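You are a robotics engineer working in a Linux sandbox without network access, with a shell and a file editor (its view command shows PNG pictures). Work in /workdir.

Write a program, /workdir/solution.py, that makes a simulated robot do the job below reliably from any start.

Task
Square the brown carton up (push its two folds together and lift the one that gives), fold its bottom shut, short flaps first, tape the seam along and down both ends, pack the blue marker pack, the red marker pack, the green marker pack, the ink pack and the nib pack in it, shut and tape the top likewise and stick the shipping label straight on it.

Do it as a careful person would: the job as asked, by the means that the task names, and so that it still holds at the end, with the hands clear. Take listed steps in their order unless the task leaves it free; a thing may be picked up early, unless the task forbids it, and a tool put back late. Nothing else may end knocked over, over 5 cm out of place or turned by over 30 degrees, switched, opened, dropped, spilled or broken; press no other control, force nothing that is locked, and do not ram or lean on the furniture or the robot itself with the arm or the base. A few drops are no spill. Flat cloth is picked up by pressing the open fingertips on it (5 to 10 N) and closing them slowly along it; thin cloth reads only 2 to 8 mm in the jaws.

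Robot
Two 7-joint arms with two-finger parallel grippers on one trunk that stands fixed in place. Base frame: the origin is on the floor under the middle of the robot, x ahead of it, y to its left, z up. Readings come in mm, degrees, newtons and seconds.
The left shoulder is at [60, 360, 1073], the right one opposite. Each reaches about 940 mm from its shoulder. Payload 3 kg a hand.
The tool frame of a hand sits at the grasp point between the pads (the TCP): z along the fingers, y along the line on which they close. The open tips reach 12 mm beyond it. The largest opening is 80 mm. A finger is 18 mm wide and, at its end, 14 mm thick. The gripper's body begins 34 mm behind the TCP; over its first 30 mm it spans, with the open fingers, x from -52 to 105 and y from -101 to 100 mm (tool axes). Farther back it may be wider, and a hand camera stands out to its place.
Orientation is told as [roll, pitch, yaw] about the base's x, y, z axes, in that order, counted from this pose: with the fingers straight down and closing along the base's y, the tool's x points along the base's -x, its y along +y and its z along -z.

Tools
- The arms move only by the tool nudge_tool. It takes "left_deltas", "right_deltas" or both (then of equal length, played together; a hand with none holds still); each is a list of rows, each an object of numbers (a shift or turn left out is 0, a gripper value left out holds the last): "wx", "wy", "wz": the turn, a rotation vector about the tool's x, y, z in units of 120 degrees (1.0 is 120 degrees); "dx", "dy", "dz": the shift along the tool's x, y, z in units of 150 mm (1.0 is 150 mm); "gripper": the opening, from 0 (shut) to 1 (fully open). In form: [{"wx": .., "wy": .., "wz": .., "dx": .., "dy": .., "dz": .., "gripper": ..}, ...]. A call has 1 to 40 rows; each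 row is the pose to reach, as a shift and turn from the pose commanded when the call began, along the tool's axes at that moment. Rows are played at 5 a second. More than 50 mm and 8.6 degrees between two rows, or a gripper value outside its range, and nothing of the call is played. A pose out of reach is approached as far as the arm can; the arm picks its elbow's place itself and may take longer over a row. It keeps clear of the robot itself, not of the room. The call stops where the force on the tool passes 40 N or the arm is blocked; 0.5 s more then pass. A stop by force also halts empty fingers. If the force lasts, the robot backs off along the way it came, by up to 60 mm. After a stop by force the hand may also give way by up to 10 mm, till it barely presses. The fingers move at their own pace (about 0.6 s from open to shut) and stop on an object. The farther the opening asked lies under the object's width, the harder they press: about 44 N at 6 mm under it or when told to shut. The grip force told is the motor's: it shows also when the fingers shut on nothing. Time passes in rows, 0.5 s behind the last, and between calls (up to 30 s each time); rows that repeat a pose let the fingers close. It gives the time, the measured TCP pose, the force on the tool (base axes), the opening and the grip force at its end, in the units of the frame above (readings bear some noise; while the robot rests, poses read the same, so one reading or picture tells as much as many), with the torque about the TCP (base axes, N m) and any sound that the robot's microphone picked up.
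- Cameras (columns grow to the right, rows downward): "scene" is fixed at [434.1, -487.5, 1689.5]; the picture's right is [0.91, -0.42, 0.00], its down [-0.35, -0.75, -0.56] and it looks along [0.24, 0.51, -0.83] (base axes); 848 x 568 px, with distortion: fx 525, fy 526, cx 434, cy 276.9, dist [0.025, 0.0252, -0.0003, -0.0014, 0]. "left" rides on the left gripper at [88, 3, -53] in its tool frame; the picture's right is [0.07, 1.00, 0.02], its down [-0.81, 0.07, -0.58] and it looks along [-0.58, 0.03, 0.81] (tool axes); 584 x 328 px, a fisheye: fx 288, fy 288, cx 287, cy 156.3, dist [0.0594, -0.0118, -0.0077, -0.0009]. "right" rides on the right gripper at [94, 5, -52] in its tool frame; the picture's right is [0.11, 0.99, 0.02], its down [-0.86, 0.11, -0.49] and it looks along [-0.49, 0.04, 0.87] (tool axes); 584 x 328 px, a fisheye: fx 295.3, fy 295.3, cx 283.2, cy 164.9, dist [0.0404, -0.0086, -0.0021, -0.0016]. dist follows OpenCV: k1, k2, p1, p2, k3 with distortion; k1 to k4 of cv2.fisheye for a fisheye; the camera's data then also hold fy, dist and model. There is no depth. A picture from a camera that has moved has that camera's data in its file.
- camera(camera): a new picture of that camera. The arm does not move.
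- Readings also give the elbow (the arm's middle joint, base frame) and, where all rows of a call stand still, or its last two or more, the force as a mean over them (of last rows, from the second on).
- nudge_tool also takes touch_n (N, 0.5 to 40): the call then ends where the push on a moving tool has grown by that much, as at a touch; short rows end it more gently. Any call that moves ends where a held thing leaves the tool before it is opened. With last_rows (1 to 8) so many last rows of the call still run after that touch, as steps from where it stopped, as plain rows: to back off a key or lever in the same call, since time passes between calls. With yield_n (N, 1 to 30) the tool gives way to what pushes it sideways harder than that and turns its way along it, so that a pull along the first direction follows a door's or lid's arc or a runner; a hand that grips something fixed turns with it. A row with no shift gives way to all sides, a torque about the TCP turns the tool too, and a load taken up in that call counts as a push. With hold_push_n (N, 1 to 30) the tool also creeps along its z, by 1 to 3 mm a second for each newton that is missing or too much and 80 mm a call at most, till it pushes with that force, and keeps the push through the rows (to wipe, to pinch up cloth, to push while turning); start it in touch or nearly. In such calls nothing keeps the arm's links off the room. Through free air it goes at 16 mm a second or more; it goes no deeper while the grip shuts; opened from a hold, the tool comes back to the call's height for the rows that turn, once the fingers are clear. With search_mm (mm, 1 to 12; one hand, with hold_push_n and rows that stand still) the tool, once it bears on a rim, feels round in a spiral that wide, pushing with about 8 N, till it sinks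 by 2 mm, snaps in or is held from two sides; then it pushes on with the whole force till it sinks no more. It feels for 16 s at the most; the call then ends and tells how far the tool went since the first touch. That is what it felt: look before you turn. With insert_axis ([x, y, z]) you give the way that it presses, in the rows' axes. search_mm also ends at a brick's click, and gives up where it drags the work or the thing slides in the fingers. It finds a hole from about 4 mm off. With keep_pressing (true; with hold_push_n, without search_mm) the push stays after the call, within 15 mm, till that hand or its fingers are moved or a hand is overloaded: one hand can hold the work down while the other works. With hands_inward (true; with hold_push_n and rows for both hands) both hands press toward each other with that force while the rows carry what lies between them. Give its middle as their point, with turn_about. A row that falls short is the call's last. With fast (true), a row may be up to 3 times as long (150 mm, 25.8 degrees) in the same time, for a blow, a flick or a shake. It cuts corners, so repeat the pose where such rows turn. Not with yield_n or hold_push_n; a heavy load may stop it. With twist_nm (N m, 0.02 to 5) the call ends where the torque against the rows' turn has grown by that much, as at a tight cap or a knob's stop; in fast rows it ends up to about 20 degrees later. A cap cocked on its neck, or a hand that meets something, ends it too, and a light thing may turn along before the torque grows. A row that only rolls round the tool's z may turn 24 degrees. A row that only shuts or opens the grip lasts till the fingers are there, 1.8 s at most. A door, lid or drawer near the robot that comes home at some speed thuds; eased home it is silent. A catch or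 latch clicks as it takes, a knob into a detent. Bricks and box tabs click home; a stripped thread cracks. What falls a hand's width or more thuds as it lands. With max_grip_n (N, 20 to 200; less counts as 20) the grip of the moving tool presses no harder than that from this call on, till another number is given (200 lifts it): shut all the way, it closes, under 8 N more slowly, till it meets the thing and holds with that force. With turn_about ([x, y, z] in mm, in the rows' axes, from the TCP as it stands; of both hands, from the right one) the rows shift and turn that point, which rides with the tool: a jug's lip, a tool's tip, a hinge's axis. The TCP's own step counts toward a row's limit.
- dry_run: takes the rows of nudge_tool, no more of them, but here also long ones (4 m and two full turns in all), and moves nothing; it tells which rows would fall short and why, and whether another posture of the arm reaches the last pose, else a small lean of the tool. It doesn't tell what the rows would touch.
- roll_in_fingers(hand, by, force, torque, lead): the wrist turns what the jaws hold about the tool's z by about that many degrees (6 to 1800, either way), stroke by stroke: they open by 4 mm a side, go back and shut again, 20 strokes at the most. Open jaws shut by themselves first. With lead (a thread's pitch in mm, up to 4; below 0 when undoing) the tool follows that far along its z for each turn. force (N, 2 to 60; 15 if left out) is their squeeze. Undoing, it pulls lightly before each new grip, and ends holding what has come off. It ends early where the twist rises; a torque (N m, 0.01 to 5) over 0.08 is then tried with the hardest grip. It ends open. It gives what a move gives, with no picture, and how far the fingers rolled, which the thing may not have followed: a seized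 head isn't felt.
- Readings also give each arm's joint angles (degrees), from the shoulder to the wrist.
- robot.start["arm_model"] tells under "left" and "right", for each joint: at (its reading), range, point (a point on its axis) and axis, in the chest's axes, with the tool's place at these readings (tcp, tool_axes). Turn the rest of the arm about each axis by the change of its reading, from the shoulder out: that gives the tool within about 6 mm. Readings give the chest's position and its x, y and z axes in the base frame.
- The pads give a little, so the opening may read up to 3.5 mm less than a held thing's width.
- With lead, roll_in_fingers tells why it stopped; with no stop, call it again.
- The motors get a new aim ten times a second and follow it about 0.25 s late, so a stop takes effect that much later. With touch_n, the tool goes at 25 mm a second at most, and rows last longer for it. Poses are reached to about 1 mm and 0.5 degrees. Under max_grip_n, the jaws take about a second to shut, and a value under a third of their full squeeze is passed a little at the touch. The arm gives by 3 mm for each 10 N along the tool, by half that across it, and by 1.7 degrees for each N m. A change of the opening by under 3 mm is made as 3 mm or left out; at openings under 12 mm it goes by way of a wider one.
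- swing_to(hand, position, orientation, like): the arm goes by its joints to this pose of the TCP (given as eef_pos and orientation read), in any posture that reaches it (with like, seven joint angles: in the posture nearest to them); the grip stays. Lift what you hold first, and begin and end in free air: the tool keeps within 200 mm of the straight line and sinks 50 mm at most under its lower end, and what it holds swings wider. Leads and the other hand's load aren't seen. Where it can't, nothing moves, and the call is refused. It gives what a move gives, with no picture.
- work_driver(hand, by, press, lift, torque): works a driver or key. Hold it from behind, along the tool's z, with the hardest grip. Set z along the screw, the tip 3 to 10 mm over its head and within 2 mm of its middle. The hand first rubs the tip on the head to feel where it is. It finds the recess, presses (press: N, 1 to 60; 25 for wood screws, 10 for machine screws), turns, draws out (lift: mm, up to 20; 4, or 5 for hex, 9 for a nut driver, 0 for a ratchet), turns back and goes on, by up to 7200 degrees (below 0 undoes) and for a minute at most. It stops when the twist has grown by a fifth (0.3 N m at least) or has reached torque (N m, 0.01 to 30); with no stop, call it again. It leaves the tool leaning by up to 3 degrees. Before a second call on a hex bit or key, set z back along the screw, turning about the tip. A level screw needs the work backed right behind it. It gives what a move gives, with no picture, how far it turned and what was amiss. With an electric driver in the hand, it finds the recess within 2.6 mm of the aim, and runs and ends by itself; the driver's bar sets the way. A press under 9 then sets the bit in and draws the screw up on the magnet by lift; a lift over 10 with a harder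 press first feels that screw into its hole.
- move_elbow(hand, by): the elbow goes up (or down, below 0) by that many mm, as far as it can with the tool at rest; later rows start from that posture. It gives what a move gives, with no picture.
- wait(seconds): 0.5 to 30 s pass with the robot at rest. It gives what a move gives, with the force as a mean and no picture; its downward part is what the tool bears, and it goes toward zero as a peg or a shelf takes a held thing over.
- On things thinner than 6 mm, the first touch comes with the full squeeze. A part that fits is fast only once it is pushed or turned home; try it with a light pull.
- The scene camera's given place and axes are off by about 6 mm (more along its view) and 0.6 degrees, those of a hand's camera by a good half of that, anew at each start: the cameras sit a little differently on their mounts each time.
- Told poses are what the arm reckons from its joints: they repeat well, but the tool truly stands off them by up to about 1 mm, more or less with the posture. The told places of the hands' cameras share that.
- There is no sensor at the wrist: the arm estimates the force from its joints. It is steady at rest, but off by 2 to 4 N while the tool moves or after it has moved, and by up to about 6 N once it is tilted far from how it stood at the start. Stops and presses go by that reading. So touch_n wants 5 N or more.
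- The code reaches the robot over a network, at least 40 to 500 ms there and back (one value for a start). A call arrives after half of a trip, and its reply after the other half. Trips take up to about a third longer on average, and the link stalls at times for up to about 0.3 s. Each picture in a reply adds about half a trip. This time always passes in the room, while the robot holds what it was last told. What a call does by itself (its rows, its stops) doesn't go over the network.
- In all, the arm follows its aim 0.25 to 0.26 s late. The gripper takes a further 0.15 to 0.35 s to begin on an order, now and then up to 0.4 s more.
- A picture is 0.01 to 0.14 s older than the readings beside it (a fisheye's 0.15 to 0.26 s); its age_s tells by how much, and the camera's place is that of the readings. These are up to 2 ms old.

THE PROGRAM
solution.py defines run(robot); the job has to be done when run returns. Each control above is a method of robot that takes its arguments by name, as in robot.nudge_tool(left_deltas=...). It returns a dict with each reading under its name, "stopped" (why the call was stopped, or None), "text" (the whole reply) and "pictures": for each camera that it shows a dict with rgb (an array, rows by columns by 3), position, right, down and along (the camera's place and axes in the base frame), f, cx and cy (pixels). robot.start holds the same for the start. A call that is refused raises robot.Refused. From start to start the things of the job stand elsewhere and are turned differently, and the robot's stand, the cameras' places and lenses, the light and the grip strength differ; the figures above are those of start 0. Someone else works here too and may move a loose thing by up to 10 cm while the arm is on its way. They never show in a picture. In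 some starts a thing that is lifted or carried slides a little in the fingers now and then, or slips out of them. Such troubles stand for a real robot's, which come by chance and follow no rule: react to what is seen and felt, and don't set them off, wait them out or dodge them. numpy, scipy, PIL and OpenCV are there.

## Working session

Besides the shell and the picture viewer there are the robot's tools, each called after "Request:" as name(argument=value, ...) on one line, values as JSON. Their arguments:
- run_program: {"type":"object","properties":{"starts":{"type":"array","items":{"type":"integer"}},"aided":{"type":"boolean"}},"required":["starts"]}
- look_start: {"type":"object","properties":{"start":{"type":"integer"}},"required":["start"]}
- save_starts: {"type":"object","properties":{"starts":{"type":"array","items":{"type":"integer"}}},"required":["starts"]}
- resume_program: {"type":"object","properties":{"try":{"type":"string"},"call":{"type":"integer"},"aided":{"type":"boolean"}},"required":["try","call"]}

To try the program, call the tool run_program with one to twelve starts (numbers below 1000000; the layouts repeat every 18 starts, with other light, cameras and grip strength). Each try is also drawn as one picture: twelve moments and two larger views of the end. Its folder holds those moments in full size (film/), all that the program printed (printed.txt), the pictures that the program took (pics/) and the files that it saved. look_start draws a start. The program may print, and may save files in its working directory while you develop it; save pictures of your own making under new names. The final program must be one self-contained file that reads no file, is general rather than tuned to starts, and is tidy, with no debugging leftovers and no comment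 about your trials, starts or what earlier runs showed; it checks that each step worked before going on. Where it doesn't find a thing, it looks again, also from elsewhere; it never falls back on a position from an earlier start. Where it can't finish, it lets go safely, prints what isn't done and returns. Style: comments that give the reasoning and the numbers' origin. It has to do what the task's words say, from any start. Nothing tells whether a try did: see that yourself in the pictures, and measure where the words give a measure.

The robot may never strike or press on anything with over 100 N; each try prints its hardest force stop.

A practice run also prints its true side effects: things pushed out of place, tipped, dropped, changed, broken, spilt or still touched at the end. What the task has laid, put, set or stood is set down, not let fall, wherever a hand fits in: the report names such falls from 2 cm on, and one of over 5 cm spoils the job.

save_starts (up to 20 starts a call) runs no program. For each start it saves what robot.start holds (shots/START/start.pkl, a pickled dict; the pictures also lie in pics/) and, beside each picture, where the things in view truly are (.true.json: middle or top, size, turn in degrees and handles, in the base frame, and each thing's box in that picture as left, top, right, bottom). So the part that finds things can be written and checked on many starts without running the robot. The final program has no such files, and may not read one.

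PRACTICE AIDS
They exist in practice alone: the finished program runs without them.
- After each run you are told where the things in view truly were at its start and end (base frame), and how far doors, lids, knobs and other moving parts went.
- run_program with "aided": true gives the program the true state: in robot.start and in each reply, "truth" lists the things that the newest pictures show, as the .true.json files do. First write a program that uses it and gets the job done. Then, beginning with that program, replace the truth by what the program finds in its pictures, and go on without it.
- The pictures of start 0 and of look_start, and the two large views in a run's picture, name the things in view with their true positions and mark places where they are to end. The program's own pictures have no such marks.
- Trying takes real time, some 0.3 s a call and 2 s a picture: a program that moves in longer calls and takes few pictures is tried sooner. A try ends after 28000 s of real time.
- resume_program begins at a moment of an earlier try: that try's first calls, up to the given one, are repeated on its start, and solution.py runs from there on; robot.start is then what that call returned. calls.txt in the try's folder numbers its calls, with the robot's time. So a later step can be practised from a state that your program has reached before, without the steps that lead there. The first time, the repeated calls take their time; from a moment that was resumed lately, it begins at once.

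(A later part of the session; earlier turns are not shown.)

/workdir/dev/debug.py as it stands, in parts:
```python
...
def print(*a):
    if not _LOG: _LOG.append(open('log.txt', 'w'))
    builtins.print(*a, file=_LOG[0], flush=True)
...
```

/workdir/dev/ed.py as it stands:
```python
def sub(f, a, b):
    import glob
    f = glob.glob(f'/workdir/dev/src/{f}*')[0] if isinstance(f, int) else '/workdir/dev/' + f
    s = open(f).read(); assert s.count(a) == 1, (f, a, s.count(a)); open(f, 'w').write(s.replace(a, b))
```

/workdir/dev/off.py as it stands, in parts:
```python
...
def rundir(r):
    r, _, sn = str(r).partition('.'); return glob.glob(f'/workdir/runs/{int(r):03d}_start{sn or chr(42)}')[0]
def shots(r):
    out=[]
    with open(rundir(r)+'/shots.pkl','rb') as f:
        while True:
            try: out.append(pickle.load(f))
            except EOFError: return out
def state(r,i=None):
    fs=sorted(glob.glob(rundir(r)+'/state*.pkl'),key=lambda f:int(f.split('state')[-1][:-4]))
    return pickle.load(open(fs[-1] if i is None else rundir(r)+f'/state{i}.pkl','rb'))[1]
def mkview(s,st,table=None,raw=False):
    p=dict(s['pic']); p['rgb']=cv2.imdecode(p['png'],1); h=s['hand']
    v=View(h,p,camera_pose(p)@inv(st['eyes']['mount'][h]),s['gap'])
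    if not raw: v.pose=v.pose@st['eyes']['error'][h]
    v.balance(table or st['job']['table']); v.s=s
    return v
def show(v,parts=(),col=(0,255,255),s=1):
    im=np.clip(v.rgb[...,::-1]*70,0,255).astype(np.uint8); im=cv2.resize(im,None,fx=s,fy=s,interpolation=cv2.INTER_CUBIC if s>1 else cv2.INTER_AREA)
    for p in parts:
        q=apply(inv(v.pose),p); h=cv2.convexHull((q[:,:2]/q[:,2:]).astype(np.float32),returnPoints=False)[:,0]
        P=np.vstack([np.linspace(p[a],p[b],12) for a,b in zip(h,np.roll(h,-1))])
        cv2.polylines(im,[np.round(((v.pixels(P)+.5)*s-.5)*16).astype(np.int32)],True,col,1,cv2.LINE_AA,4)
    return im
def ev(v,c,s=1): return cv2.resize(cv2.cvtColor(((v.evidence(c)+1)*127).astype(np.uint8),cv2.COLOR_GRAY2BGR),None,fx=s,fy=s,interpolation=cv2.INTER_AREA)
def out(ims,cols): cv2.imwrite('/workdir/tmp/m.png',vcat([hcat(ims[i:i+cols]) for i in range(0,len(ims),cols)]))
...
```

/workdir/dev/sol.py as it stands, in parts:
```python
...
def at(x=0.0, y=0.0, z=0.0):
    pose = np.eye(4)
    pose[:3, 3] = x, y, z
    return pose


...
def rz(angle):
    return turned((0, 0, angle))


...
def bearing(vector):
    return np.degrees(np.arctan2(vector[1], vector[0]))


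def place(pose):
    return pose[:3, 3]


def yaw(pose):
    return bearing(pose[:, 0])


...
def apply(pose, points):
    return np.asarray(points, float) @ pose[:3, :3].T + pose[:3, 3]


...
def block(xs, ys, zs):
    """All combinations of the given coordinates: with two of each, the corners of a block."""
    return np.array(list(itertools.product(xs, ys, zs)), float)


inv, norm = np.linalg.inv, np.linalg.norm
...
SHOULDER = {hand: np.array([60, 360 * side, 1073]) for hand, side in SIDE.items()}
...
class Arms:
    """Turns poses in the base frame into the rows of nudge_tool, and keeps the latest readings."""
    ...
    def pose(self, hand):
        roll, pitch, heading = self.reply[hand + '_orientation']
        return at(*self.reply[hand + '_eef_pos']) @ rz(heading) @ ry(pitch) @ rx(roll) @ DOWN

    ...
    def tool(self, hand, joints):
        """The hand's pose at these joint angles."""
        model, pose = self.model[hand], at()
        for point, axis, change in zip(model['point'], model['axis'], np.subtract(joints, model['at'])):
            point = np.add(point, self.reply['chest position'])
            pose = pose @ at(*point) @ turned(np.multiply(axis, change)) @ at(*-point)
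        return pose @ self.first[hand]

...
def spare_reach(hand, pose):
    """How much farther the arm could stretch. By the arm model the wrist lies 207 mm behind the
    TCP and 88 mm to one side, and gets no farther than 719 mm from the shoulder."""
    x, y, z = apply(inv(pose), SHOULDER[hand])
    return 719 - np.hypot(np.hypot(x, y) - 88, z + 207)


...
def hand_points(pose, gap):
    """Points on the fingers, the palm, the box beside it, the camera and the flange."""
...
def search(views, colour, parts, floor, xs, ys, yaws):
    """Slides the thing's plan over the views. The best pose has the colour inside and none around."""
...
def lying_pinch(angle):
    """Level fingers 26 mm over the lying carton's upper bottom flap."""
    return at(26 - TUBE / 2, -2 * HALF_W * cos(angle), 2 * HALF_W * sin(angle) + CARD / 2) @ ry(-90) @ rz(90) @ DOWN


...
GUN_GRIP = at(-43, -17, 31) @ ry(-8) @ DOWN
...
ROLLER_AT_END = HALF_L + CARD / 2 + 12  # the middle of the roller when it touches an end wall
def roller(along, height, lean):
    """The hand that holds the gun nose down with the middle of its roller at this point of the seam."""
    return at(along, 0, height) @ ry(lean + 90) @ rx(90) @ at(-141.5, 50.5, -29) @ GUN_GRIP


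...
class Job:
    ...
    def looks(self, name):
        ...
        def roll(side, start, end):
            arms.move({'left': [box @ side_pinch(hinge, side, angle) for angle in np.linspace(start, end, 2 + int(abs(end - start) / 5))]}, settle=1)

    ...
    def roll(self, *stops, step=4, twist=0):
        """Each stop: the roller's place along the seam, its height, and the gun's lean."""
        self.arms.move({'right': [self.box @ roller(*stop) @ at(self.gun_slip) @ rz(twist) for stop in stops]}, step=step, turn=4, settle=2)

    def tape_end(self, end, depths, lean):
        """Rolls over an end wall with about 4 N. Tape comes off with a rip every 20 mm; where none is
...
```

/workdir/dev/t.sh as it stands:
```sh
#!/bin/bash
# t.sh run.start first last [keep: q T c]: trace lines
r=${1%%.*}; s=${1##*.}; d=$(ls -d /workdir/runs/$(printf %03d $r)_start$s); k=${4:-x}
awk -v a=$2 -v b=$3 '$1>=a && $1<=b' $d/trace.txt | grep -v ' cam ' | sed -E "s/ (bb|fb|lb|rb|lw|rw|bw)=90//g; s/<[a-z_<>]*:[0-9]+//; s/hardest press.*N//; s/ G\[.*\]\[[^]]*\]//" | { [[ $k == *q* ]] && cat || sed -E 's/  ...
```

```bash
cd /workdir/dev; cat ed.py; python3 - <<'E'
from ed import sub
sub(20, '''def drawn_in(hand, pose):''', '''def spare_twist(hand, pose):
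    """How much nearer the hand could come to pointing level and straight away from its shoulder.
    The fifth joint stops 16 degrees short of that, and the elbow's lean takes up to 10 more."""
    outward = (apply(pose, (0, 0, -207)) - SHOULDER[hand])[:2]
    return np.degrees(np.arccos(pose[:2, 2] @ outward / norm(outward))) - 26


def drawn_in(hand, pose):''')
sub(50, "twist = self.tape_end(-1, (10, 29, 47), -75)", "twist = self.tape_end(-1, (10, 29, 47), -60)")
sub(50, "(-wall - 5, top - 3, -75), step=12)", "(-wall - 5, top - 3, -60), step=12)")
E
python3 build.py from=79.115:6 last=7 stop=1; python3 - <<'E'
from off import *
for d in sorted(glob.glob('/workdir/runs/07[5-9]_*')):
    r=d.split('/')[-1].replace('_start','.')
    o=r
    for i in (1,2,6,18):
        try: j=state(r,i)['job']
        except Exception: continue
        b=j['box']
        P={1:at(0,-50)@lying_pinch(77),2:lying_pinch(77)}.get(i); P=P if P is not None else roller(-ROLLER_AT_END-5,j['hinge'],-60)
        o+=f"  {i}: {place(b)[:2].round()} {yaw(b):.0f} tw={spare_twist('right',b@P):.0f}"
    print(o)
E
```

```text
def sub(f, a, b):
    import glob
    f = glob.glob(f'/workdir/dev/src/{f}*')[0] if isinstance(f, int) else '/workdir/dev/' + f
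    s = open(f).read(); assert s.count(a) == 1, (f, a, s.count(a)); open(f, 'w').write(s.replace(a, b))
resume 079_start115 call 134
075.103  1: [689.  33.] 19 tw=-14  2: [649.  27.] 8 tw=14  6: [680.  10.] -15 tw=1
075.105  1: [ 673. -105.] 1 tw=2  2: [ 618. -137.] -0 tw=12  6: [ 650. -100.] -15 tw=13
075.93  1: [731. 111.] 11 tw=3  2: [722.  62.] 7 tw=11  6: [680.  60.] -15 tw=-5
075.98  1: [723. 131.] -5 tw=31  2: [701.  81.] -5 tw=32  6: [680.  60.] -15 tw=-5
076.100
076.103
076.105
076.93
077.103  1: [689.  33.] 19 tw=-15  2: [648.  35.] 7 tw=16  6: [680.  10.] -15 tw=1
077.105  1: [ 673. -105.] 1 tw=2  2: [ 619. -131.] 1 tw=10  6: [ 650. -100.] -15 tw=13
077.93  1: [731. 111.] 11 tw=3  2: [721.  67.] 8 tw=10  6: [680.  60.] -15 tw=-5
078.105  18: [ 650. -100.] -15 tw=13
079.108  1: [703.  60.] 28 tw=-24  2: [695.  50.] 35 tw=-19
079.109  1: [666. -49.] -15 tw=36  2: [650. -98.] -21 tw=44  6: [660. -60.] -15 tw=8
079.111  1: [731. 111.] 12 tw=3  2: [722.  69.] 8 tw=10  6: [670.  60.] -15 tw=-6
079.113  1: [680.  33.] -8 tw=31  2: [690.   9.] -5 tw=27  6: [670.  20.] -15 tw=-1
079.115  1: [635.  68.] 0 tw=25  2: [635.  39.] 0 tw=27  6: [640.  50.] -15 tw=-8
079.121  1: [689.  34.] 19 tw=-15  2: [647.  35.] 6 tw=17  6: [670.  20.] -15 tw=-1
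```

Request:
resume_program(try="079_start115", call=134, aided=true)

```text
start 115: the program ran to its end; ended at 512 s after 87 calls; force stops 0; side effects: none; picture: runs/083_start115/film.png
truly, at the start (base frame, mm): brown carton middle [632.0, 143.0, 746.0], turned -90.0 degrees; marker pack middle [700.0, 346.0, 754.0], turned -96.0 degrees; brown carton inside top [588.0, 143.0, 823.0], turned -90.0 degrees; marker pack middle [783.0, 331.0, 754.0], turned 99.0 degrees; marker pack middle [598.0, 386.0, 754.0], turned 112.0 degrees; ink pack middle [895.0, 289.0, 763.0], turned -88.0 degrees; nib pack middle [840.0, 429.0, 763.0], turned -94.0 degrees; shipping label middle [726.0, -420.0, 819.0], turned -119.0 degrees; brown carton back bottom flap middle [544.0, -7.0, 755.0], turned to 0.0 degrees (shut 90.0, open 0.0); brown carton left bottom flap middle [547.0, 178.0, 752.0], turned to 0.0 degrees (shut 90.0, open 0.0); brown carton back wall middle [633.0, -7.0, 755.0], turned to 178.0 degrees (shut 90.0, open 0.0); brown carton front bottom flap middle [544.0, 143.0, 746.0], turned to 0.0 degrees (shut 90.0, open 0.0); brown carton left wall middle [632.0, 178.0, 752.0], turned to 2.0 degrees (shut 90.0, open 0.0)
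truly, at the end (base frame, mm): brown carton middle [620.0, -24.0, 871.0], turned -15.0 degrees; marker pack middle [700.0, 346.0, 754.0], turned -96.0 degrees; brown carton inside top [640.0, 50.0, 915.0], turned -15.0 degrees; marker pack middle [783.0, 331.0, 754.0], turned 99.0 degrees; marker pack middle [598.0, 386.0, 754.0], turned 112.0 degrees; ink pack middle [895.0, 289.0, 763.0], turned -88.0 degrees; nib pack middle [840.0, 429.0, 763.0], turned -94.0 degrees; shipping label middle [726.0, -420.0, 819.0], turned -119.0 degrees; brown carton left bottom flap middle [569.0, 69.0, 917.0], turned to 89.9 degrees (shut 90.0, open 0.0); brown carton left wall middle [532.0, 79.0, 871.0], turned to 89.9 degrees (shut 90.0, open 0.0); brown carton back bottom flap middle [650.0, 87.0, 921.0], turned to 90.3 degrees (shut 90.0, open 0.0); brown carton front bottom flap middle [630.0, 13.0, 921.0], turned to 90.2 degrees (shut 90.0, open 0.0); brown carton right bottom flap middle [711.0, 31.0, 917.0], turned to 89.9 degrees (shut 90.0, open 0.0); brown carton back wall middle [660.0, 124.0, 871.0], turned to 90.1 degrees (shut 90.0, open 0.0); brown carton right wall middle [748.0, 21.0, 871.0], turned to 89.9 degrees (shut 90.0, open 0.0); brown carton left top flap middle [532.0, 79.0, 786.0], turned to 0.0 degrees (shut 90.0, open 0.0)
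truly, parts that move: brown carton back bottom flap turns from 90 (shut) to 0 (open) degrees: 0 at the start, 0 to 90.3 on the way, 90.3 at the end; brown carton left bottom flap turns from 90 (shut) to 0 (open) degrees: 0 at the start, 0 to 90 on the way, 89.9 at the end; brown carton back wall turns from 90 (shut) to 0 (open) degrees: 178 at the start, 90.1 to 178 on the way, 90.1 at the end; brown carton front bottom flap turns from 90 (shut) to 0 (open) degrees: 0 at the start, 0 to 90.3 on the way, 90.2 at the end; brown carton left wall turns from 90 (shut) to 0 (open) degrees: 2 at the start, 2 to 89.9 on the way, 89.9 at the end; brown carton right bottom flap turns from 90 (shut) to 0 (open) degrees: 85.9 at the start, 85.9 to 90 on the way, 89.9 at the end; brown carton right wall turns from 90 (shut) to 0 (open) degrees: 89.3 at the start, 89.3 to 89.9 on the way, 89.9 at the end; brown carton back top flap turns from 90 (shut) to 0 (open) degrees: 1.5 at the start, 1.3 to 1.5 on the way, 1.4 at the end
```

```bash
cd /workdir/dev; cat ../runs/083_start115/log.txt | cut -c1-200 | tail -5; ./t.sh 83.115 173 205 Tq | sed 's/roll:[0-9]* //' | cut -c1-150
```

```text
  box: [640,50,-15] moved [0,0,0] [43,34] m0.95 err [1.6,0.1,-0.5,-0.4] bb=33 fb=42 lb=87 lw=89 rb=86 
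  tape gun: [771,-240,-27] m0.93 find_gun err [-2.8,1.0,1.5,-0.7]
  box: [641,49,-15] moved [1,0,0] [93,87] m0.95 err [1.2,-0.8,-0.5,0.1] bb fb lb lw 
  heard r|r|r|r|rrrr|rrrrrrr|r|r|r|s|
== end call=221 t=510 real=176 lab[203,-431,74,-14,0,74,75] c=[620,-24,871],-15,90 bb=90 fb=90 lb=90 lw=90 rb=90 rw=90
173 R[525,80,379] e[0.8,0.1,3.7] F[1,-1,5] g22.0 T[0.2,-0.0,0.0] q[19,1,18,126,125,43,26]!!  heard: rip, rip, rip, rip, rip, rip, rip
174 R[525,80,379] e[0.8,0.1,3.7] F[1,-1,5] g22.0 T[0.2,0.0,0.0] q[19,1,18,126,125,43,26]
175 R[371,123,312] e[0.2,-0.0,-0.3] F[1,0,-4] g22.0 T[0.3,0.5,0.1] q[25,-5,30,143,162,47,-46]
176 tape:1149 L[672,91,196] e[-0.2,-0.1,-0.5] F[-1,0,1] g0.0 T[0.0,-0.2,-0.1] q[27,29,-8,99,30,55,-14]
177 tape:1150 L[672,91,188] e[0.0,0.1,5.5] F[-6,1,11] g0.0 T[0.2,-0.2,0.0] q[27,29,-8,99,30,54,-14]
178 tape:1150 L[672,91,185] e[0.3,0.1,7.6] F[-7,1,15] g0.0 T[0.2,-0.2,0.0] q[27,29,-8,99,30,54,-14]
179 lF[-7,1,15] R[371,123,291] e[-0.1,0.5,-0.3] F[-1,1,-2] g22.0 T[0.1,0.5,-0.1] q[25,-1,30,144,162,50,-49]
180 lF[-4,0,14] R[381,120,291] e[-1.3,0.3,-0.2] F[-4,0,-4] g22.3 T[0.2,0.8,-0.1] q[24,-1,29,143,160,50,-47]
181 lF[-4,0,14] R[381,120,291] e[-2.0,0.2,-0.4] F[-4,1,-4] g22.6 T[0.3,0.8,-0.1] q[24,-1,29,143,160,50,-48]
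182 lF[-4,0,14] R[381,120,291] e[-1.4,0.5,-0.3] F[-3,1,-4] g22.9 T[0.3,0.8,-0.1] q[24,-1,29,143,160,50,-49]
183 lF[-4,0,14] R[381,120,291] e[-1.9,0.0,-0.2] F[-2,2,-4] g23.2 T[0.4,0.8,0.0] q[24,-1,29,143,161,50,-50]
184 lF[-4,0,14] R[381,120,291] e[-1.6,0.4,-0.5] F[-4,2,-4] g23.5 T[0.4,0.9,0.1] q[24,-1,29,143,160,50,-51]
185 lF[-4,-1,14] R[381,120,291] e[-1.6,0.4,-0.5] F[-4,1,-4] g24.1 T[0.4,0.9,0.1] q[24,-1,29,143,160,50,-52]!!  heard: rip
186 lF[-4,0,14] R[381,120,272] e[-1.4,0.7,-0.3] F[-4,1,-3] g24.1 T[0.1,1.0,0.1] q[24,2,29,144,160,53,-54]
187 lF[-4,-1,14] R[381,120,272] e[-1.6,0.8,-0.7] F[-5,2,-3] g24.4 T[0.1,1.0,0.0] q[24,2,29,143,160,52,-56]!!  heard: rip
188 lF[-3,-1,14] R[381,120,254] e[-1.8,1.1,-0.5] F[-3,1,-3] g24.4 T[0.1,1.0,0.2] q[24,5,29,144,161,54,-58]
189 lF[-3,-1,14] R[381,120,254] e[-1.9,1.3,-0.5] F[-4,1,-3] g24.6 T[0.2,1.0,0.2] q[24,5,29,144,161,55,-59]
190 lF[-3,-1,14] R[381,120,254] e[-2.1,0.7,-0.4] F[-5,1,-3] g24.9 T[0.2,1.0,0.1] q[24,5,28,144,161,55,-59]
191 lF[-3,-1,14] R[381,120,254] e[-2.2,1.0,-0.2] F[-3,1,-3] g25.5 T[0.2,1.0,0.2] q[24,5,28,144,161,54,-60]
192 lF[-3,-1,14] R[381,120,254] e[-2.6,1.1,-1.1] F[-5,2,-3] g25.5 T[0.2,1.1,0.1] q[24,5,28,144,161,54,-61]
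193 lF[-2,-1,14] R[381,120,254] e[-2.3,0.8,-0.7] F[-5,1,-3] g26.1 T[0.2,1.1,-0.0] q[24,5,28,144,161,55,-62]
194 lF[-2,-1,14] R[381,120,254] e[-2.7,1.0,-0.8] F[-5,1,-4] g26.4 T[0.3,1.1,0.0] q[24,5,28,144,161,54,-63]
195 lF[-2,-1,14] R[381,120,254] e[-2.6,1.0,-0.6] F[-4,3,-4] g27.0 T[0.4,1.1,0.0] q[24,5,28,144,161,55,-64]
196 lF[-2,-1,14] R[381,120,254] e[-2.6,1.4,-0.7] F[-5,1,-2] g27.3 T[0.2,1.2,0.1] q[24,5,28,144,161,54,-65]
197 lF[-1,-1,14] R[381,120,254] e[-2.3,1.2,-0.4] F[-6,2,-2] g27.8 T[0.2,1.2,0.2] q[24,5,28,144,161,54,-66]
198 lF[-1,-1,14] R[399,115,279] e[-1.2,0.7,-1.1] F[-4,2,-5] g27.8 T[0.3,1.0,-0.2] q[23,2,28,142,157,50,-53]!!  heard: rip
199 lF[-1,-1,14] R[411,112,290] e[-1.0,0.6,-0.2] F[-4,1,-4] g27.8 T[0.2,1.0,0.0] q[22,1,27,140,154,49,-46]
200 lF[-2,-1,14] R[419,109,296] e[-1.3,0.1,-0.8] F[-3,1,-5] g27.8 T[0.3,0.8,-0.1] q[22,1,27,140,152,48,-41]!!  heard: snap
201 lF[-2,-1,14] R[376,121,296] e[0.1,0.3,-0.6] F[1,-1,-4] g26.1 T[0.2,0.4,0.1] q[24,-2,29,142,158,47,-30]
202 lF[-2,-1,14] R[473,95,359] e[-0.0,0.2,-0.8] F[0,1,-3] g22.0 T[0.1,0.5,0.0] q[20,-2,22,132,133,43,19]
203 carry_gun:1105 lF[-2,-1,14] R[459,99,359] e[-0.5,0.0,-0.4] F[1,1,-3] g22.0 T[0.1,0.4,-0.0] q[21,-3,23,134,135,42,19]
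204 travel:763 L[672,91,341] e[0.1,0.4,-0.1] F[-1,0,0] g0.0 T[-0.0,-0.1,-0.0] q[26,20,-9,90,25,70,-6]
205 travel:769 L[450,400,335] swing e[-0.1,0.0,-0.2] F[0,0,1] t2.8 q[0,-28,-5,146,-3,62,-48]
```

```bash
cd /workdir/dev; cat > roller.py <<'E'
"""true roller place (u beyond wall, depth below hinge) from the G marks of a trace; needs box from state"""
from off import *
import re
r=sys.argv[1]; step=int(sys.argv[2]); a,b=map(int,sys.argv[3:5]); st=state(r,step); j=st['job']
A=Arms.__new__(Arms); A.__dict__.update(st['arms'])
for l in open(rundir(r)+'/trace.txt'):
    n=int(l.split()[0])
    m=re.search(r' R\[([^]]*)\] e\[([^]]*)\].* g([0-9.]*) T\[([^]]*)\] q\[([^]]*)\].* G\[([^]]*)\]\[([^]]*)\]',l)
    if not(a<=n<=b and m): continue
    R,e,g,T,q,c,h=[np.array(x.split(','),float) for x in m.groups()]
    P=A.tool('right',q); P[:3,3]=R+e+(0,0,j['table'])
    h=h+(-94,-17,0); ang=bearing(c-h)-bearing((94,17))
    G=P@inv(GUN_GRIP)@at(*c)@rz(ang); p=apply(inv(j['box'])@G,(141.5,-50.5,29))
    print(n,f'u={p[0]:.0f} depth={j["hinge"]-p[2]:.0f} ang={ang:.0f} g={g[0]} T={T[1]}', l.count('rip')*'r'+l.count('snap')*'s')
E
python3 roller.py 83.115 6 157 202
```

```text
157 u=134 depth=48 ang=1 g=22.0 T=0.3 
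158 u=125 depth=48 ang=0 g=22.0 T=-0.3 
159 u=125 depth=48 ang=1 g=22.3 T=-0.4 
160 u=125 depth=49 ang=2 g=22.3 T=-0.4 
161 u=121 depth=49 ang=2 g=22.6 T=-0.5 r
162 u=124 depth=29 ang=3 g=22.6 T=-0.3 
163 u=125 depth=30 ang=4 g=22.9 T=-0.5 r
164 u=120 depth=11 ang=4 g=23.2 T=-0.4 
165 u=121 depth=11 ang=5 g=23.2 T=-0.5 r
166 u=102 depth=-20 ang=0 g=22.0 T=0.3 
167 u=97 depth=-18 ang=-0 g=22.0 T=0.3 
168 u=99 depth=-13 ang=0 g=22.0 T=0.3 
169 u=102 depth=-12 ang=0 g=22.0 T=0.3 r
170 u=104 depth=-11 ang=1 g=22.0 T=0.4 
171 u=22 depth=-12 ang=1 g=22.0 T=0.3 rrrr
173 u=-101 depth=-11 ang=0 g=22.0 T=-0.0 rrrrrrr
174 u=-101 depth=-11 ang=0 g=22.0 T=0.0 
175 u=-128 depth=-11 ang=1 g=22.0 T=0.5 
179 u=-132 depth=13 ang=-1 g=22.0 T=0.5 
180 u=-125 depth=17 ang=-1 g=22.3 T=0.8 
181 u=-125 depth=16 ang=-2 g=22.6 T=0.8 
182 u=-126 depth=19 ang=-4 g=22.9 T=0.8 
183 u=-128 depth=20 ang=-5 g=23.2 T=0.8 
184 u=-124 depth=16 ang=-5 g=23.5 T=0.9 
185 u=-124 depth=16 ang=-6 g=24.1 T=0.9 r
186 u=-125 depth=37 ang=-6 g=24.1 T=1.0 
187 u=-124 depth=36 ang=-8 g=24.4 T=1.0 r
188 u=-125 depth=55 ang=-7 g=24.4 T=1.0 
189 u=-126 depth=55 ang=-8 g=24.6 T=1.0 
190 u=-127 depth=57 ang=-9 g=24.9 T=1.0 
191 u=-126 depth=55 ang=-10 g=25.5 T=1.0 
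192 u=-125 depth=56 ang=-10 g=25.5 T=1.1 
193 u=-126 depth=57 ang=-12 g=26.1 T=1.1 
194 u=-127 depth=56 ang=-13 g=26.4 T=1.1 
195 u=-126 depth=56 ang=-14 g=27.0 T=1.1 
196 u=-125 depth=56 ang=-14 g=27.3 T=1.2 
197 u=-126 depth=56 ang=-16 g=27.8 T=1.2 
198 u=-127 depth=53 ang=-16 g=27.8 T=1.0 r
199 u=-122 depth=47 ang=-16 g=27.8 T=1.0 
200 u=-127 depth=51 ang=-16 g=27.8 T=0.8 s
201 u=-194 depth=64 ang=-11 g=26.1 T=0.4 
202 u=-153 depth=19 ang=-1 g=22.0 T=0.5 
```

```bash
cd /workdir/dev; python3 - <<'E'
from ed import sub
sub(20, '''    """How much nearer the hand could come to pointing level and straight away from its shoulder.
    The fifth joint stops 16 degrees short of that, and the elbow's lean takes up to 10 more."""''', '''    """How much nearer the hand could come to pointing level and straight away from its shoulder:
    the fifth joint stops 16 degrees short of that."""''')
sub(20, "norm(outward))) - 26", "norm(outward))) - 16")
sub(50, "twist = self.tape_end(-1, (10, 29, 47), -60)", "twist = self.tape_end(-1, (5, 22, 40), -50)")
sub(50, "(-wall - 5, top - 3, -60), step=12)", "(-wall - 5, top - 3, -50), step=12)")
sub(50, "self.tape_end(1, (42, 23, 5), -8)", "self.tape_end(1, (40, 22, 5), -8)")
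sub(50, "for lean in (-52, -47, -44, -41, -38, -35):", "for lean in (-47, -44, -41, -38, -35):")
sub(50, "self.roll((5 - wall, hinge - 41, lean), twist=twist)", "self.roll((5 - wall, hinge - 40, lean), twist=twist)")
sub(50, "self.roll((-40 - wall, hinge - 41, lean), step=8)", "self.roll((-40 - wall, hinge - 40, lean), step=8)")
E
grep -n 'leant' ../runs/079_start121/trace.txt | cut -c1-420 | head -2; n=$(grep 'leant' ../runs/079_start121/trace.txt | head -1 | cut -d' ' -f1); ./t.sh 79.121 $((n-3)) $((n+3)) qc | cut -c1-200; ls ../runs/079_start121/film
```

```text
287:287 pick:1273<stow:1318 L[778,304,20] e[5.8,-9.3,24.5] F[2,-1,0] g56.4 T[-0.2,0.0,0.2] q[17,57,-10,76,-17,52,-67] c=[566,41,785],88,90 bb=90 bt=-54 bw=90 fb=90 lb=90 rb=90 rw=90 !! stopped in row 7 (left hand): the arm was blocked (forearm on something outside); the commanded pose is now the measured one the left forearm leant on something, up to 46 N|hardest press of base, trunk or arm so far: 45 N|stops so far:
288:288 let_go:774<back_off:738 L[784,295,45] e[-0.4,0.0,-1.3] F[2,0,-2] g64.4 T[-0.2,0.0,0.2] q[16,58,-10,75,-17,53,-67] c=[566,42,785],88,91 bb=90 bt=-54 bw=90 fb=90 lb=90 rb=90 rw=90 !!  the left forearm leant on something, up to 11 N|hardest press of base, trunk or arm so far: 45 N|stops so far: 1
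284 travel:762 L[779,262,122] e[-0.4,0.3,-0.3] F[0,1,0] g79.6 q[20,50,-10,76,-16,61,-67] c=[566,40,784],89,90 bt=-54 ft=-52
286 pick:1272 L[779,291,53] e[-0.3,-0.1,0.2] F[1,0,-1] g56.4 q[17,56,-10,76,-17,54,-67] c=[566,40,784],89,90 bt=-54 ft=-52
287 pick:1273 L[778,304,20] e[5.8,-9.3,24.5] F[2,-1,0] g56.4 q[17,57,-10,76,-17,52,-67] c=[566,41,785],88,90 bt=-54 !! stopped in row 7 (left hand): the arm was blocked (forearm on something outside);
288 let_go:774 L[784,295,45] e[-0.4,0.0,-1.3] F[2,0,-2] g64.4 q[16,58,-10,75,-17,53,-67] c=[566,42,785],88,91 bt=-54 !!  the left forearm leant on something, up to 11 N||stops so far: 1
289 let_go:775 L[783,276,91] e[0.4,0.7,-1.4] F[0,0,-1] g64.4 q[18,53,-9,76,-17,57,-67] c=[565,42,784],88,90 bt=-54 ft=-52 !!  the left forearm leant on something, up to 5 N||stops so far: 1
290 travel:752 L[783,276,256] e[0.9,-0.3,-1.4] F[2,0,-3] g64.4 q[18,40,-9,73,-17,72,-72] c=[565,42,784],88,90 bt=-54 ft=-52 !!  |stops so far: 1
00_0s.png
01_23s.png
02_65s.png
03_92s.png
04_117s.png
05_176s.png
06_224s.png
07_315s.png
08_397s.png
09_492s.png
10_675s.png
11_716s.png
```

```bash
cd /workdir/dev; sed -n '/^== 14/,$p' ../runs/079_start111/log.txt | cut -c1-170; python3 - <<'E'
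from off import *
st=state('79.111',14); S=[s for s in shots('79.111') if 'nib' in s['step']]
for s in S:
    t=[x for x in s['truth'] if x['name']=='nib pack']
    print(s['n'],s['where'][1],[(x['centre'],x['yaw'],x.get('tilt')) for x in t])
E
```

```text
== 14 packing the nib pack call=399 t=792 real=696 c=[576,41,784],95,90 bt=-52 ft=-52 lw=90 rb=90 rw=90
  box: [654,48,-85] moved [-1,-1,0] [-53,-55] m0.76 err [-0.1,1.0,3.1,-0.1] bt=-52 ft=-52 lb lw rb rw  m[12,33,17,-13,0,28] m[-11,-35,17,-13,0,28] m[-3,32,38,-12,0,49] i[
  nib pack: [722,553,121] m0.89 find_packs err [-1.1,1.0,1.1,-0.5]
  nib pack: [723,554,122] m0.88 confirm err [-0.4,1.5,1.1,0.6]
SETBACK 14 418 the fingers missed the nib pack
packing the nib pack: the fingers missed the nib pack
== 14 packing the nib pack call=427 t=835 real=719 c=[576,41,784],95,90 ft=-52 rw=90
  box: [653,47,-85] moved [1,0,0] [-53,-55] m0.76 err [1.0,0.7,3.1,0.2] bt=-52 ft=-52 lb lw rb rw  m[11,34,17,-13,0,28] m[-12,-34,17,-13,0,28] m[-4,32,38,-12,0,49] i[-56,
  nib pack: [690,631,121] m0.89 find_packs err [-0.4,-0.0,1.1,-0.5]
  nib pack: [689,632,122] m0.88 confirm err [-0.6,0.9,1.1,0.1]
  NOTE 449 ['travel:758', 'stow:1320'] stopped (left hand): the held thing left the tool; the commanded pose is now the measured one
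SETBACK 14 449 the arm stopped (stopped (left hand): the held thing left the tool; the commanded pose is now the measured one)
  heard t|
packing the nib pack: the arm stopped (stopped (left hand): the held thing left the tool; the commanded pose is now the measured one)
== 14 packing the nib pack call=457 t=879 real=745 c=[576,41,784],95,90 ft=-52 rw=90
  box: [653,48,-85] moved [-1,0,0] [-53,-56] m0.76 err [0.4,0.7,3.1,0.1] bt=-52 ft=-52 lb lw rb rw  m[12,34,17,-13,0,28] m[-12,-34,17,-13,0,28] m[-4,32,38,-12,0,49] i[-56
  nib pack: [1047,407,146] m0.97 find_packs err [305.7,16.5,1.1,38.9]
  nib pack: [1013,394,85] m0.98 confirm err [272.1,4.2,1.1,-22.5]
SETBACK 14 473 the nib pack has been moved
packing the nib pack: the nib pack has been moved
not done: packing the nib pack, folding the short top flaps, folding the long top flaps, turning the top seam to the robot, taping the top, sliding the tape gun to where 
== end call=482 t=915 real=765 lab[432,98,74,-82,0,74,75] c=[576,41,784],95,90 ft=-52 rw=90
403 watch:788 [([723.0, 552.0, 751.0], 121.0, 0)]
404 watch:788 [([723.0, 552.0, 751.0], 121.0, 0)]
409 find_packs:1255 [([723.0, 552.0, 751.0], 121.0, 0)]
412 find_packs:1255 [([723.0, 552.0, 751.0], 121.0, 0)]
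415 pick:1271 [([723.0, 552.0, 751.0], 121.0, 0)]
431 watch:788 [([690.0, 631.0, 751.0], 122.0, 0)]
432 watch:788 [([690.0, 631.0, 751.0], 122.0, 0)]
437 find_packs:1255 [([690.0, 631.0, 751.0], 122.0, 0)]
440 find_packs:1255 [([690.0, 631.0, 751.0], 122.0, 0)]
443 pick:1271 [([690.0, 631.0, 751.0], 122.0, 0)]
461 watch:788 [([741.0, 390.0, 751.0], 107.0, 0)]
462 watch:788 [([741.0, 390.0, 751.0], 107.0, 0)]
467 find_packs:1255 [([741.0, 390.0, 751.0], 107.0, 0)]
470 find_packs:1255 [([741.0, 390.0, 751.0], 107.0, 0)]
473 pick:1271 [([741.0, 390.0, 751.0], 107.0, 0)]
```

```bash
cd /workdir/dev; python3 - <<'E'
from off import *
st=state('79.111',14); S=[s for s in shots('79.111') if s['n'] in (467,470)]
V=[mkview(s,st) for s in S]
out([show(v) for v in V]+[ev(v,'white') for v in V],2)
print([x for x in S[0]['truth'] if x['name'] in('nib pack','leaflet') or 'leaf' in x['name']])
E
./t.sh 79.111 444 450 | cut -c1-150
```

```text
[{'name': 'nib pack', 'centre': [741.0, 390.0, 751.0], 'size': [73.0, 41.0, 39.0], 'yaw': 107.0, 'tilt': 0, 'foot_top_z': [732.0, 771.0]}]
444 pick:1272 L[680,647,74] e[-0.6,0.3,-0.2] F[-1,0,1] g55.1
445 pick:1273 L[680,647,39] e[-0.3,0.3,0.3] F[-2,-1,1] g55.1
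446 pick:1274 L[680,647,39] e[-0.3,0.3,0.4] F[-2,-1,1] g39.0
447 pick:1276 L[680,647,99] e[-0.6,0.5,0.1] F[-1,1,0] g39.0
448 travel:752 L[680,647,292] e[-0.3,0.3,0.5] F[-2,2,1] g39.0
449 travel:758 L[628,38,292] swing e[104.1,369.7,3.6] F[-2,-5,3] t1.7!! stopped (left hand): the held thing left the tool; the commanded pose is now t
450 let_go:774 L[732,407,296] e[-1.8,13.7,-2.9] F[-2,0,0] g36.4
```

View /workdir/tmp/m.png

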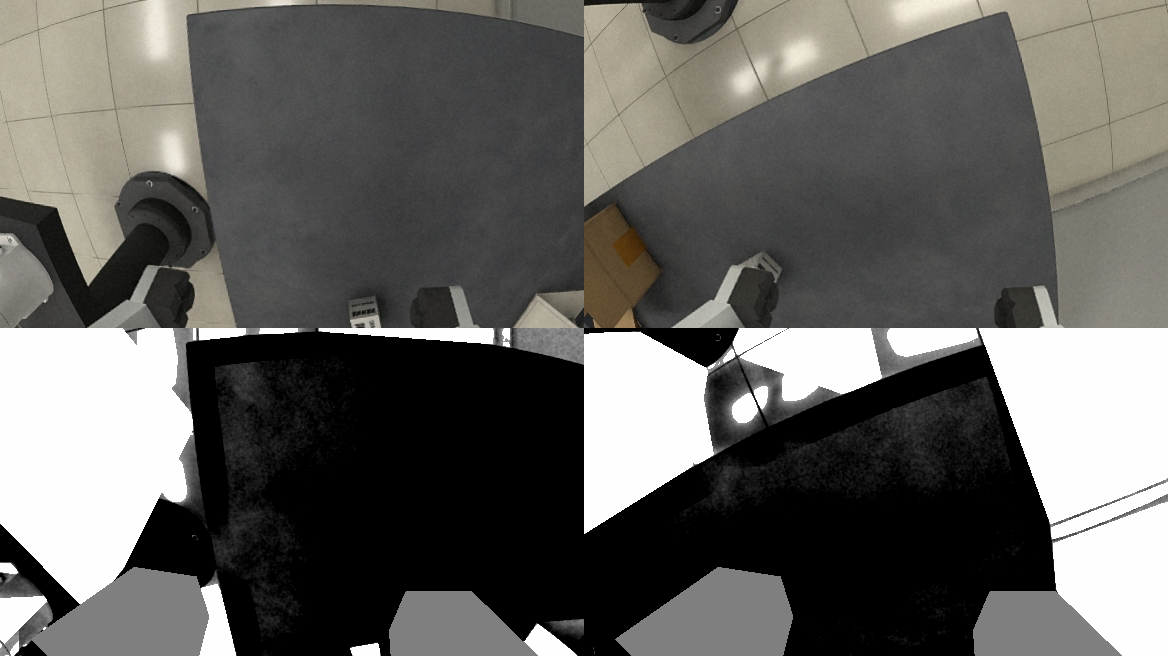

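```bash
cd /workdir/dev; python3 - <<'E'
from ed import sub
sub(30, '''    """Slides the thing's plan over the views. The best pose has the colour inside and none around."""''',
 '''    """Slides the thing's plan over the views. The best pose has the colour inside and none around.
    Returns that contrast (2 at best) and the pose as x, y, heading."""''')
sub(30, "    return max(found)[1:]\n", "    return max(found)\n")
sub(50, "        guess = search(views, colour, parts, floor, xs, ys, yaws)\n", "        contrast, *guess = search(views, colour, parts, floor, xs, ys, yaws)\n")
sub(20, '''def clearance(points, obstacles):''', '''def wrist_points(hand, pose):
    """Points under the wrist, which lies toward the shoulder and bulges 130 mm to the side."""
    inward = bearing(apply(inv(pose), SHOULDER[hand]))
    return apply(pose @ rz(inward), block((50, 90, 130, 170), range(-130, 131, 26), (-165,)))


def clearance(points, obstacles):''')
sub(50, "room = min(play, clearance(hand_points(pose, gap), hindrances), spare_reach('left', pose) - 4, wrist)",
 "points = np.vstack([hand_points(pose, gap), wrist_points('left', pose)])\n                room = min(play, clearance(points, hindrances), spare_reach('left', pose) - 4, wrist)")
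E
python3 build.py >/dev/null; cat > sc.py <<'E'
from off import *
for r in sys.argv[1:]:
    S=shots(r); o=[]
    groups={}
    for s in S:
        w=[x.split(':')[0] for x in s['where']]
        key='survey' if 'survey' in w else 'find_packs' if 'find_packs' in w else 'confirm' if 'pick' in w else 'in' if 'look_in' in w else 'label' if 'take_label' in w and 'look' in w else None
        if key and (key in('survey','label') or 'nib' in s['step'] or key=='find_packs'):
            g=groups.setdefault(key,[])
            if g and s['n']-g[-1][-1]['n']<6: g[-1].append(s)
            else: g.append([s])
    st=state(r); j=Job.__new__(Job); j.__dict__.update(st['job'])
    for k,gs in groups.items():
        for g in gs[-4:]:
            V=[mkview(s,st) for s in g]
            for nm in (['label'] if k=='label' else ['nib pack','label'] if k=='survey' else ['nib pack']):
                c,p,f,ys,yw=j.looks(nm); x=search(V,c,p,f,(430,1080),ys,yw); o.append(f'{k[:3]}{nm[0]}:{x[0]:.2f}')
    print(r,' '.join(o))
E
python3 sc.py 79.111 79.121 78.105 77.105 79.108 79.109 79.113 79.115 77.93
```

```text
79.111 surn:1.79 surl:1.80 finn:1.75 finn:1.77 finn:1.75 finn:1.06 conn:1.71 conn:1.71 conn:1.13
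79.121 surn:1.55 surl:1.84 finn:1.70 finn:1.70 finn:1.71
78.105 finn:1.81 finn:1.81 finn:1.81 finn:1.81 conn:1.79 conn:1.78 inn:1.61 labl:1.88
77.105 surn:1.81 surl:1.82 finn:1.75 finn:1.82 finn:1.82
79.108 surn:1.75 surl:1.88
79.109 surn:1.77 surl:1.77
79.113 surn:1.67 surl:1.83
79.115 surn:1.70 surl:1.86
77.93 surn:1.82 surl:1.85
```

```bash
cd /workdir/dev; grep -h 'has been moved' ../runs/0[5-9]*/log.txt | sort | uniq -c | head; grep 'box:' ../runs/0[6-9]*/log.txt | awk -F'moved \\[' '{split($2,a,/[],]/); if (a[1]^2+a[2]^2>500) print}' | cut -c9-110 | head -20; echo; for d in ../runs/079_*; do grep 'lift:' $d/trace.txt | head -1 | grep -oE ' e\[[^]]*\]' | tr '\n' ' '; grep 'fold_shorts' $d/trace.txt | grep -v travel | grep -v cam | sed -n 2p | grep -oE ' e\[[^]]*\]' | tr '\n' ' '; echo; done; grep 'fold_shorts' ../runs/078*/trace.txt | grep -v travel | grep -v cam| sed -n 2p | grep -oE ' e\[[^]]*\]'
```

```text
      1 FAILED 242 Setback('the green marker pack has been moved') 
      1 SETBACK 14 473 the nib pack has been moved
      1 packing the nib pack: the nib pack has been moved
079_start109/log.txt:  box: [597,-45,-16] moved [-63,-1,-1] [82,105] m0.94 err [-0.5,-1.1,-0.5,-0.7] b
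079_start113/log.txt:  box: [621,33,-17] moved [-52,0,-1] [53,54] m0.95 err [-0.3,0.2,-0.5,-0.6] bb=52
079_start113/log.txt:  box: [573,47,-16] moved [-50,-1,1] [53,54] m0.94 err [0.8,-0.0,-0.5,-1.0] bb=52
079_start115/log.txt:  box: [595,63,-15] moved [-53,0,0] [82,88] m0.94 err [0.6,0.2,-0.5,0.1] bb fb lb


 e[-0.2,-1.2,2.4]  e[-0.2,1.3,2.1] 
 e[0.1,-2.5,2.9]  e[0.3,1.3,2.1] 
 e[0.3,-0.6,2.7]  e[0.4,1.5,2.8] 
 e[-0.5,-1.3,2.8]  e[0.3,0.8,2.3] 
 e[-0.3,-1.4,1.8]  e[0.1,1.2,2.3] 
 e[-0.4,-2.5,2.3]
 e[-0.3,3.5,1.7]
```

```bash
cd /workdir/dev; for d in ../runs/079_*; do grep -E '^[0-9]+ square_up' $d/trace.txt | tail -7 | head -3 | grep -oE ' e\[[^]]*\]|lw=[0-9]*' | tr '\n' ' '; echo; done; grep -l 'has been moved' ../runs/0[5-9]*/log.txt
```

```text
 e[-4.2,8.3,0.1]  e[6.5,-11.7,1.7] lw=3  e[-1.6,2.7,-0.2]  e[1.4,-3.3,1.3] lw=30  e[-1.5,3.9,-1.0]  e[3.6,-2.8,10.4] lw=87 
 e[5.2,13.1,0.9]  e[-2.4,-9.7,-2.0] lw=2  e[2.1,4.7,-0.2]  e[-0.6,-3.1,-0.1] lw=30  e[3.0,7.4,-1.5]  e[1.8,-1.9,10.4] lw=87 
 e[-0.5,11.9,-0.9]  e[3.5,-12.1,-0.6] lw=2  e[-0.8,4.1,-0.7]  e[1.8,-3.9,0.7] lw=30  e[0.6,6.4,-1.4]  e[3.0,-3.2,10.1] lw=87 
 e[2.2,12.3,0.3]  e[1.0,-12.2,-1.2] lw=2  e[0.6,5.2,-0.5]  e[0.6,-3.6,0.6] lw=30  e[1.7,7.2,-1.3]  e[2.2,-2.5,10.9] lw=87 
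 e[0.3,11.6,-0.5]  e[1.7,-12.0,-1.8] lw=2  e[0.1,3.8,-1.0]  e[1.0,-3.5,0.6] lw=30  e[1.7,6.8,-0.9]  e[2.6,-1.8,10.7] lw=87 
 e[-0.2,11.0,-0.5]  e[3.5,-12.3,-0.5] lw=2  e[0.1,3.6,-0.6]  e[1.8,-3.7,0.8] lw=30  e[0.7,5.7,-1.2]  e[3.1,-2.1,10.5] lw=87 
../runs/061_start42/log.txt
../runs/079_start111/log.txt
```

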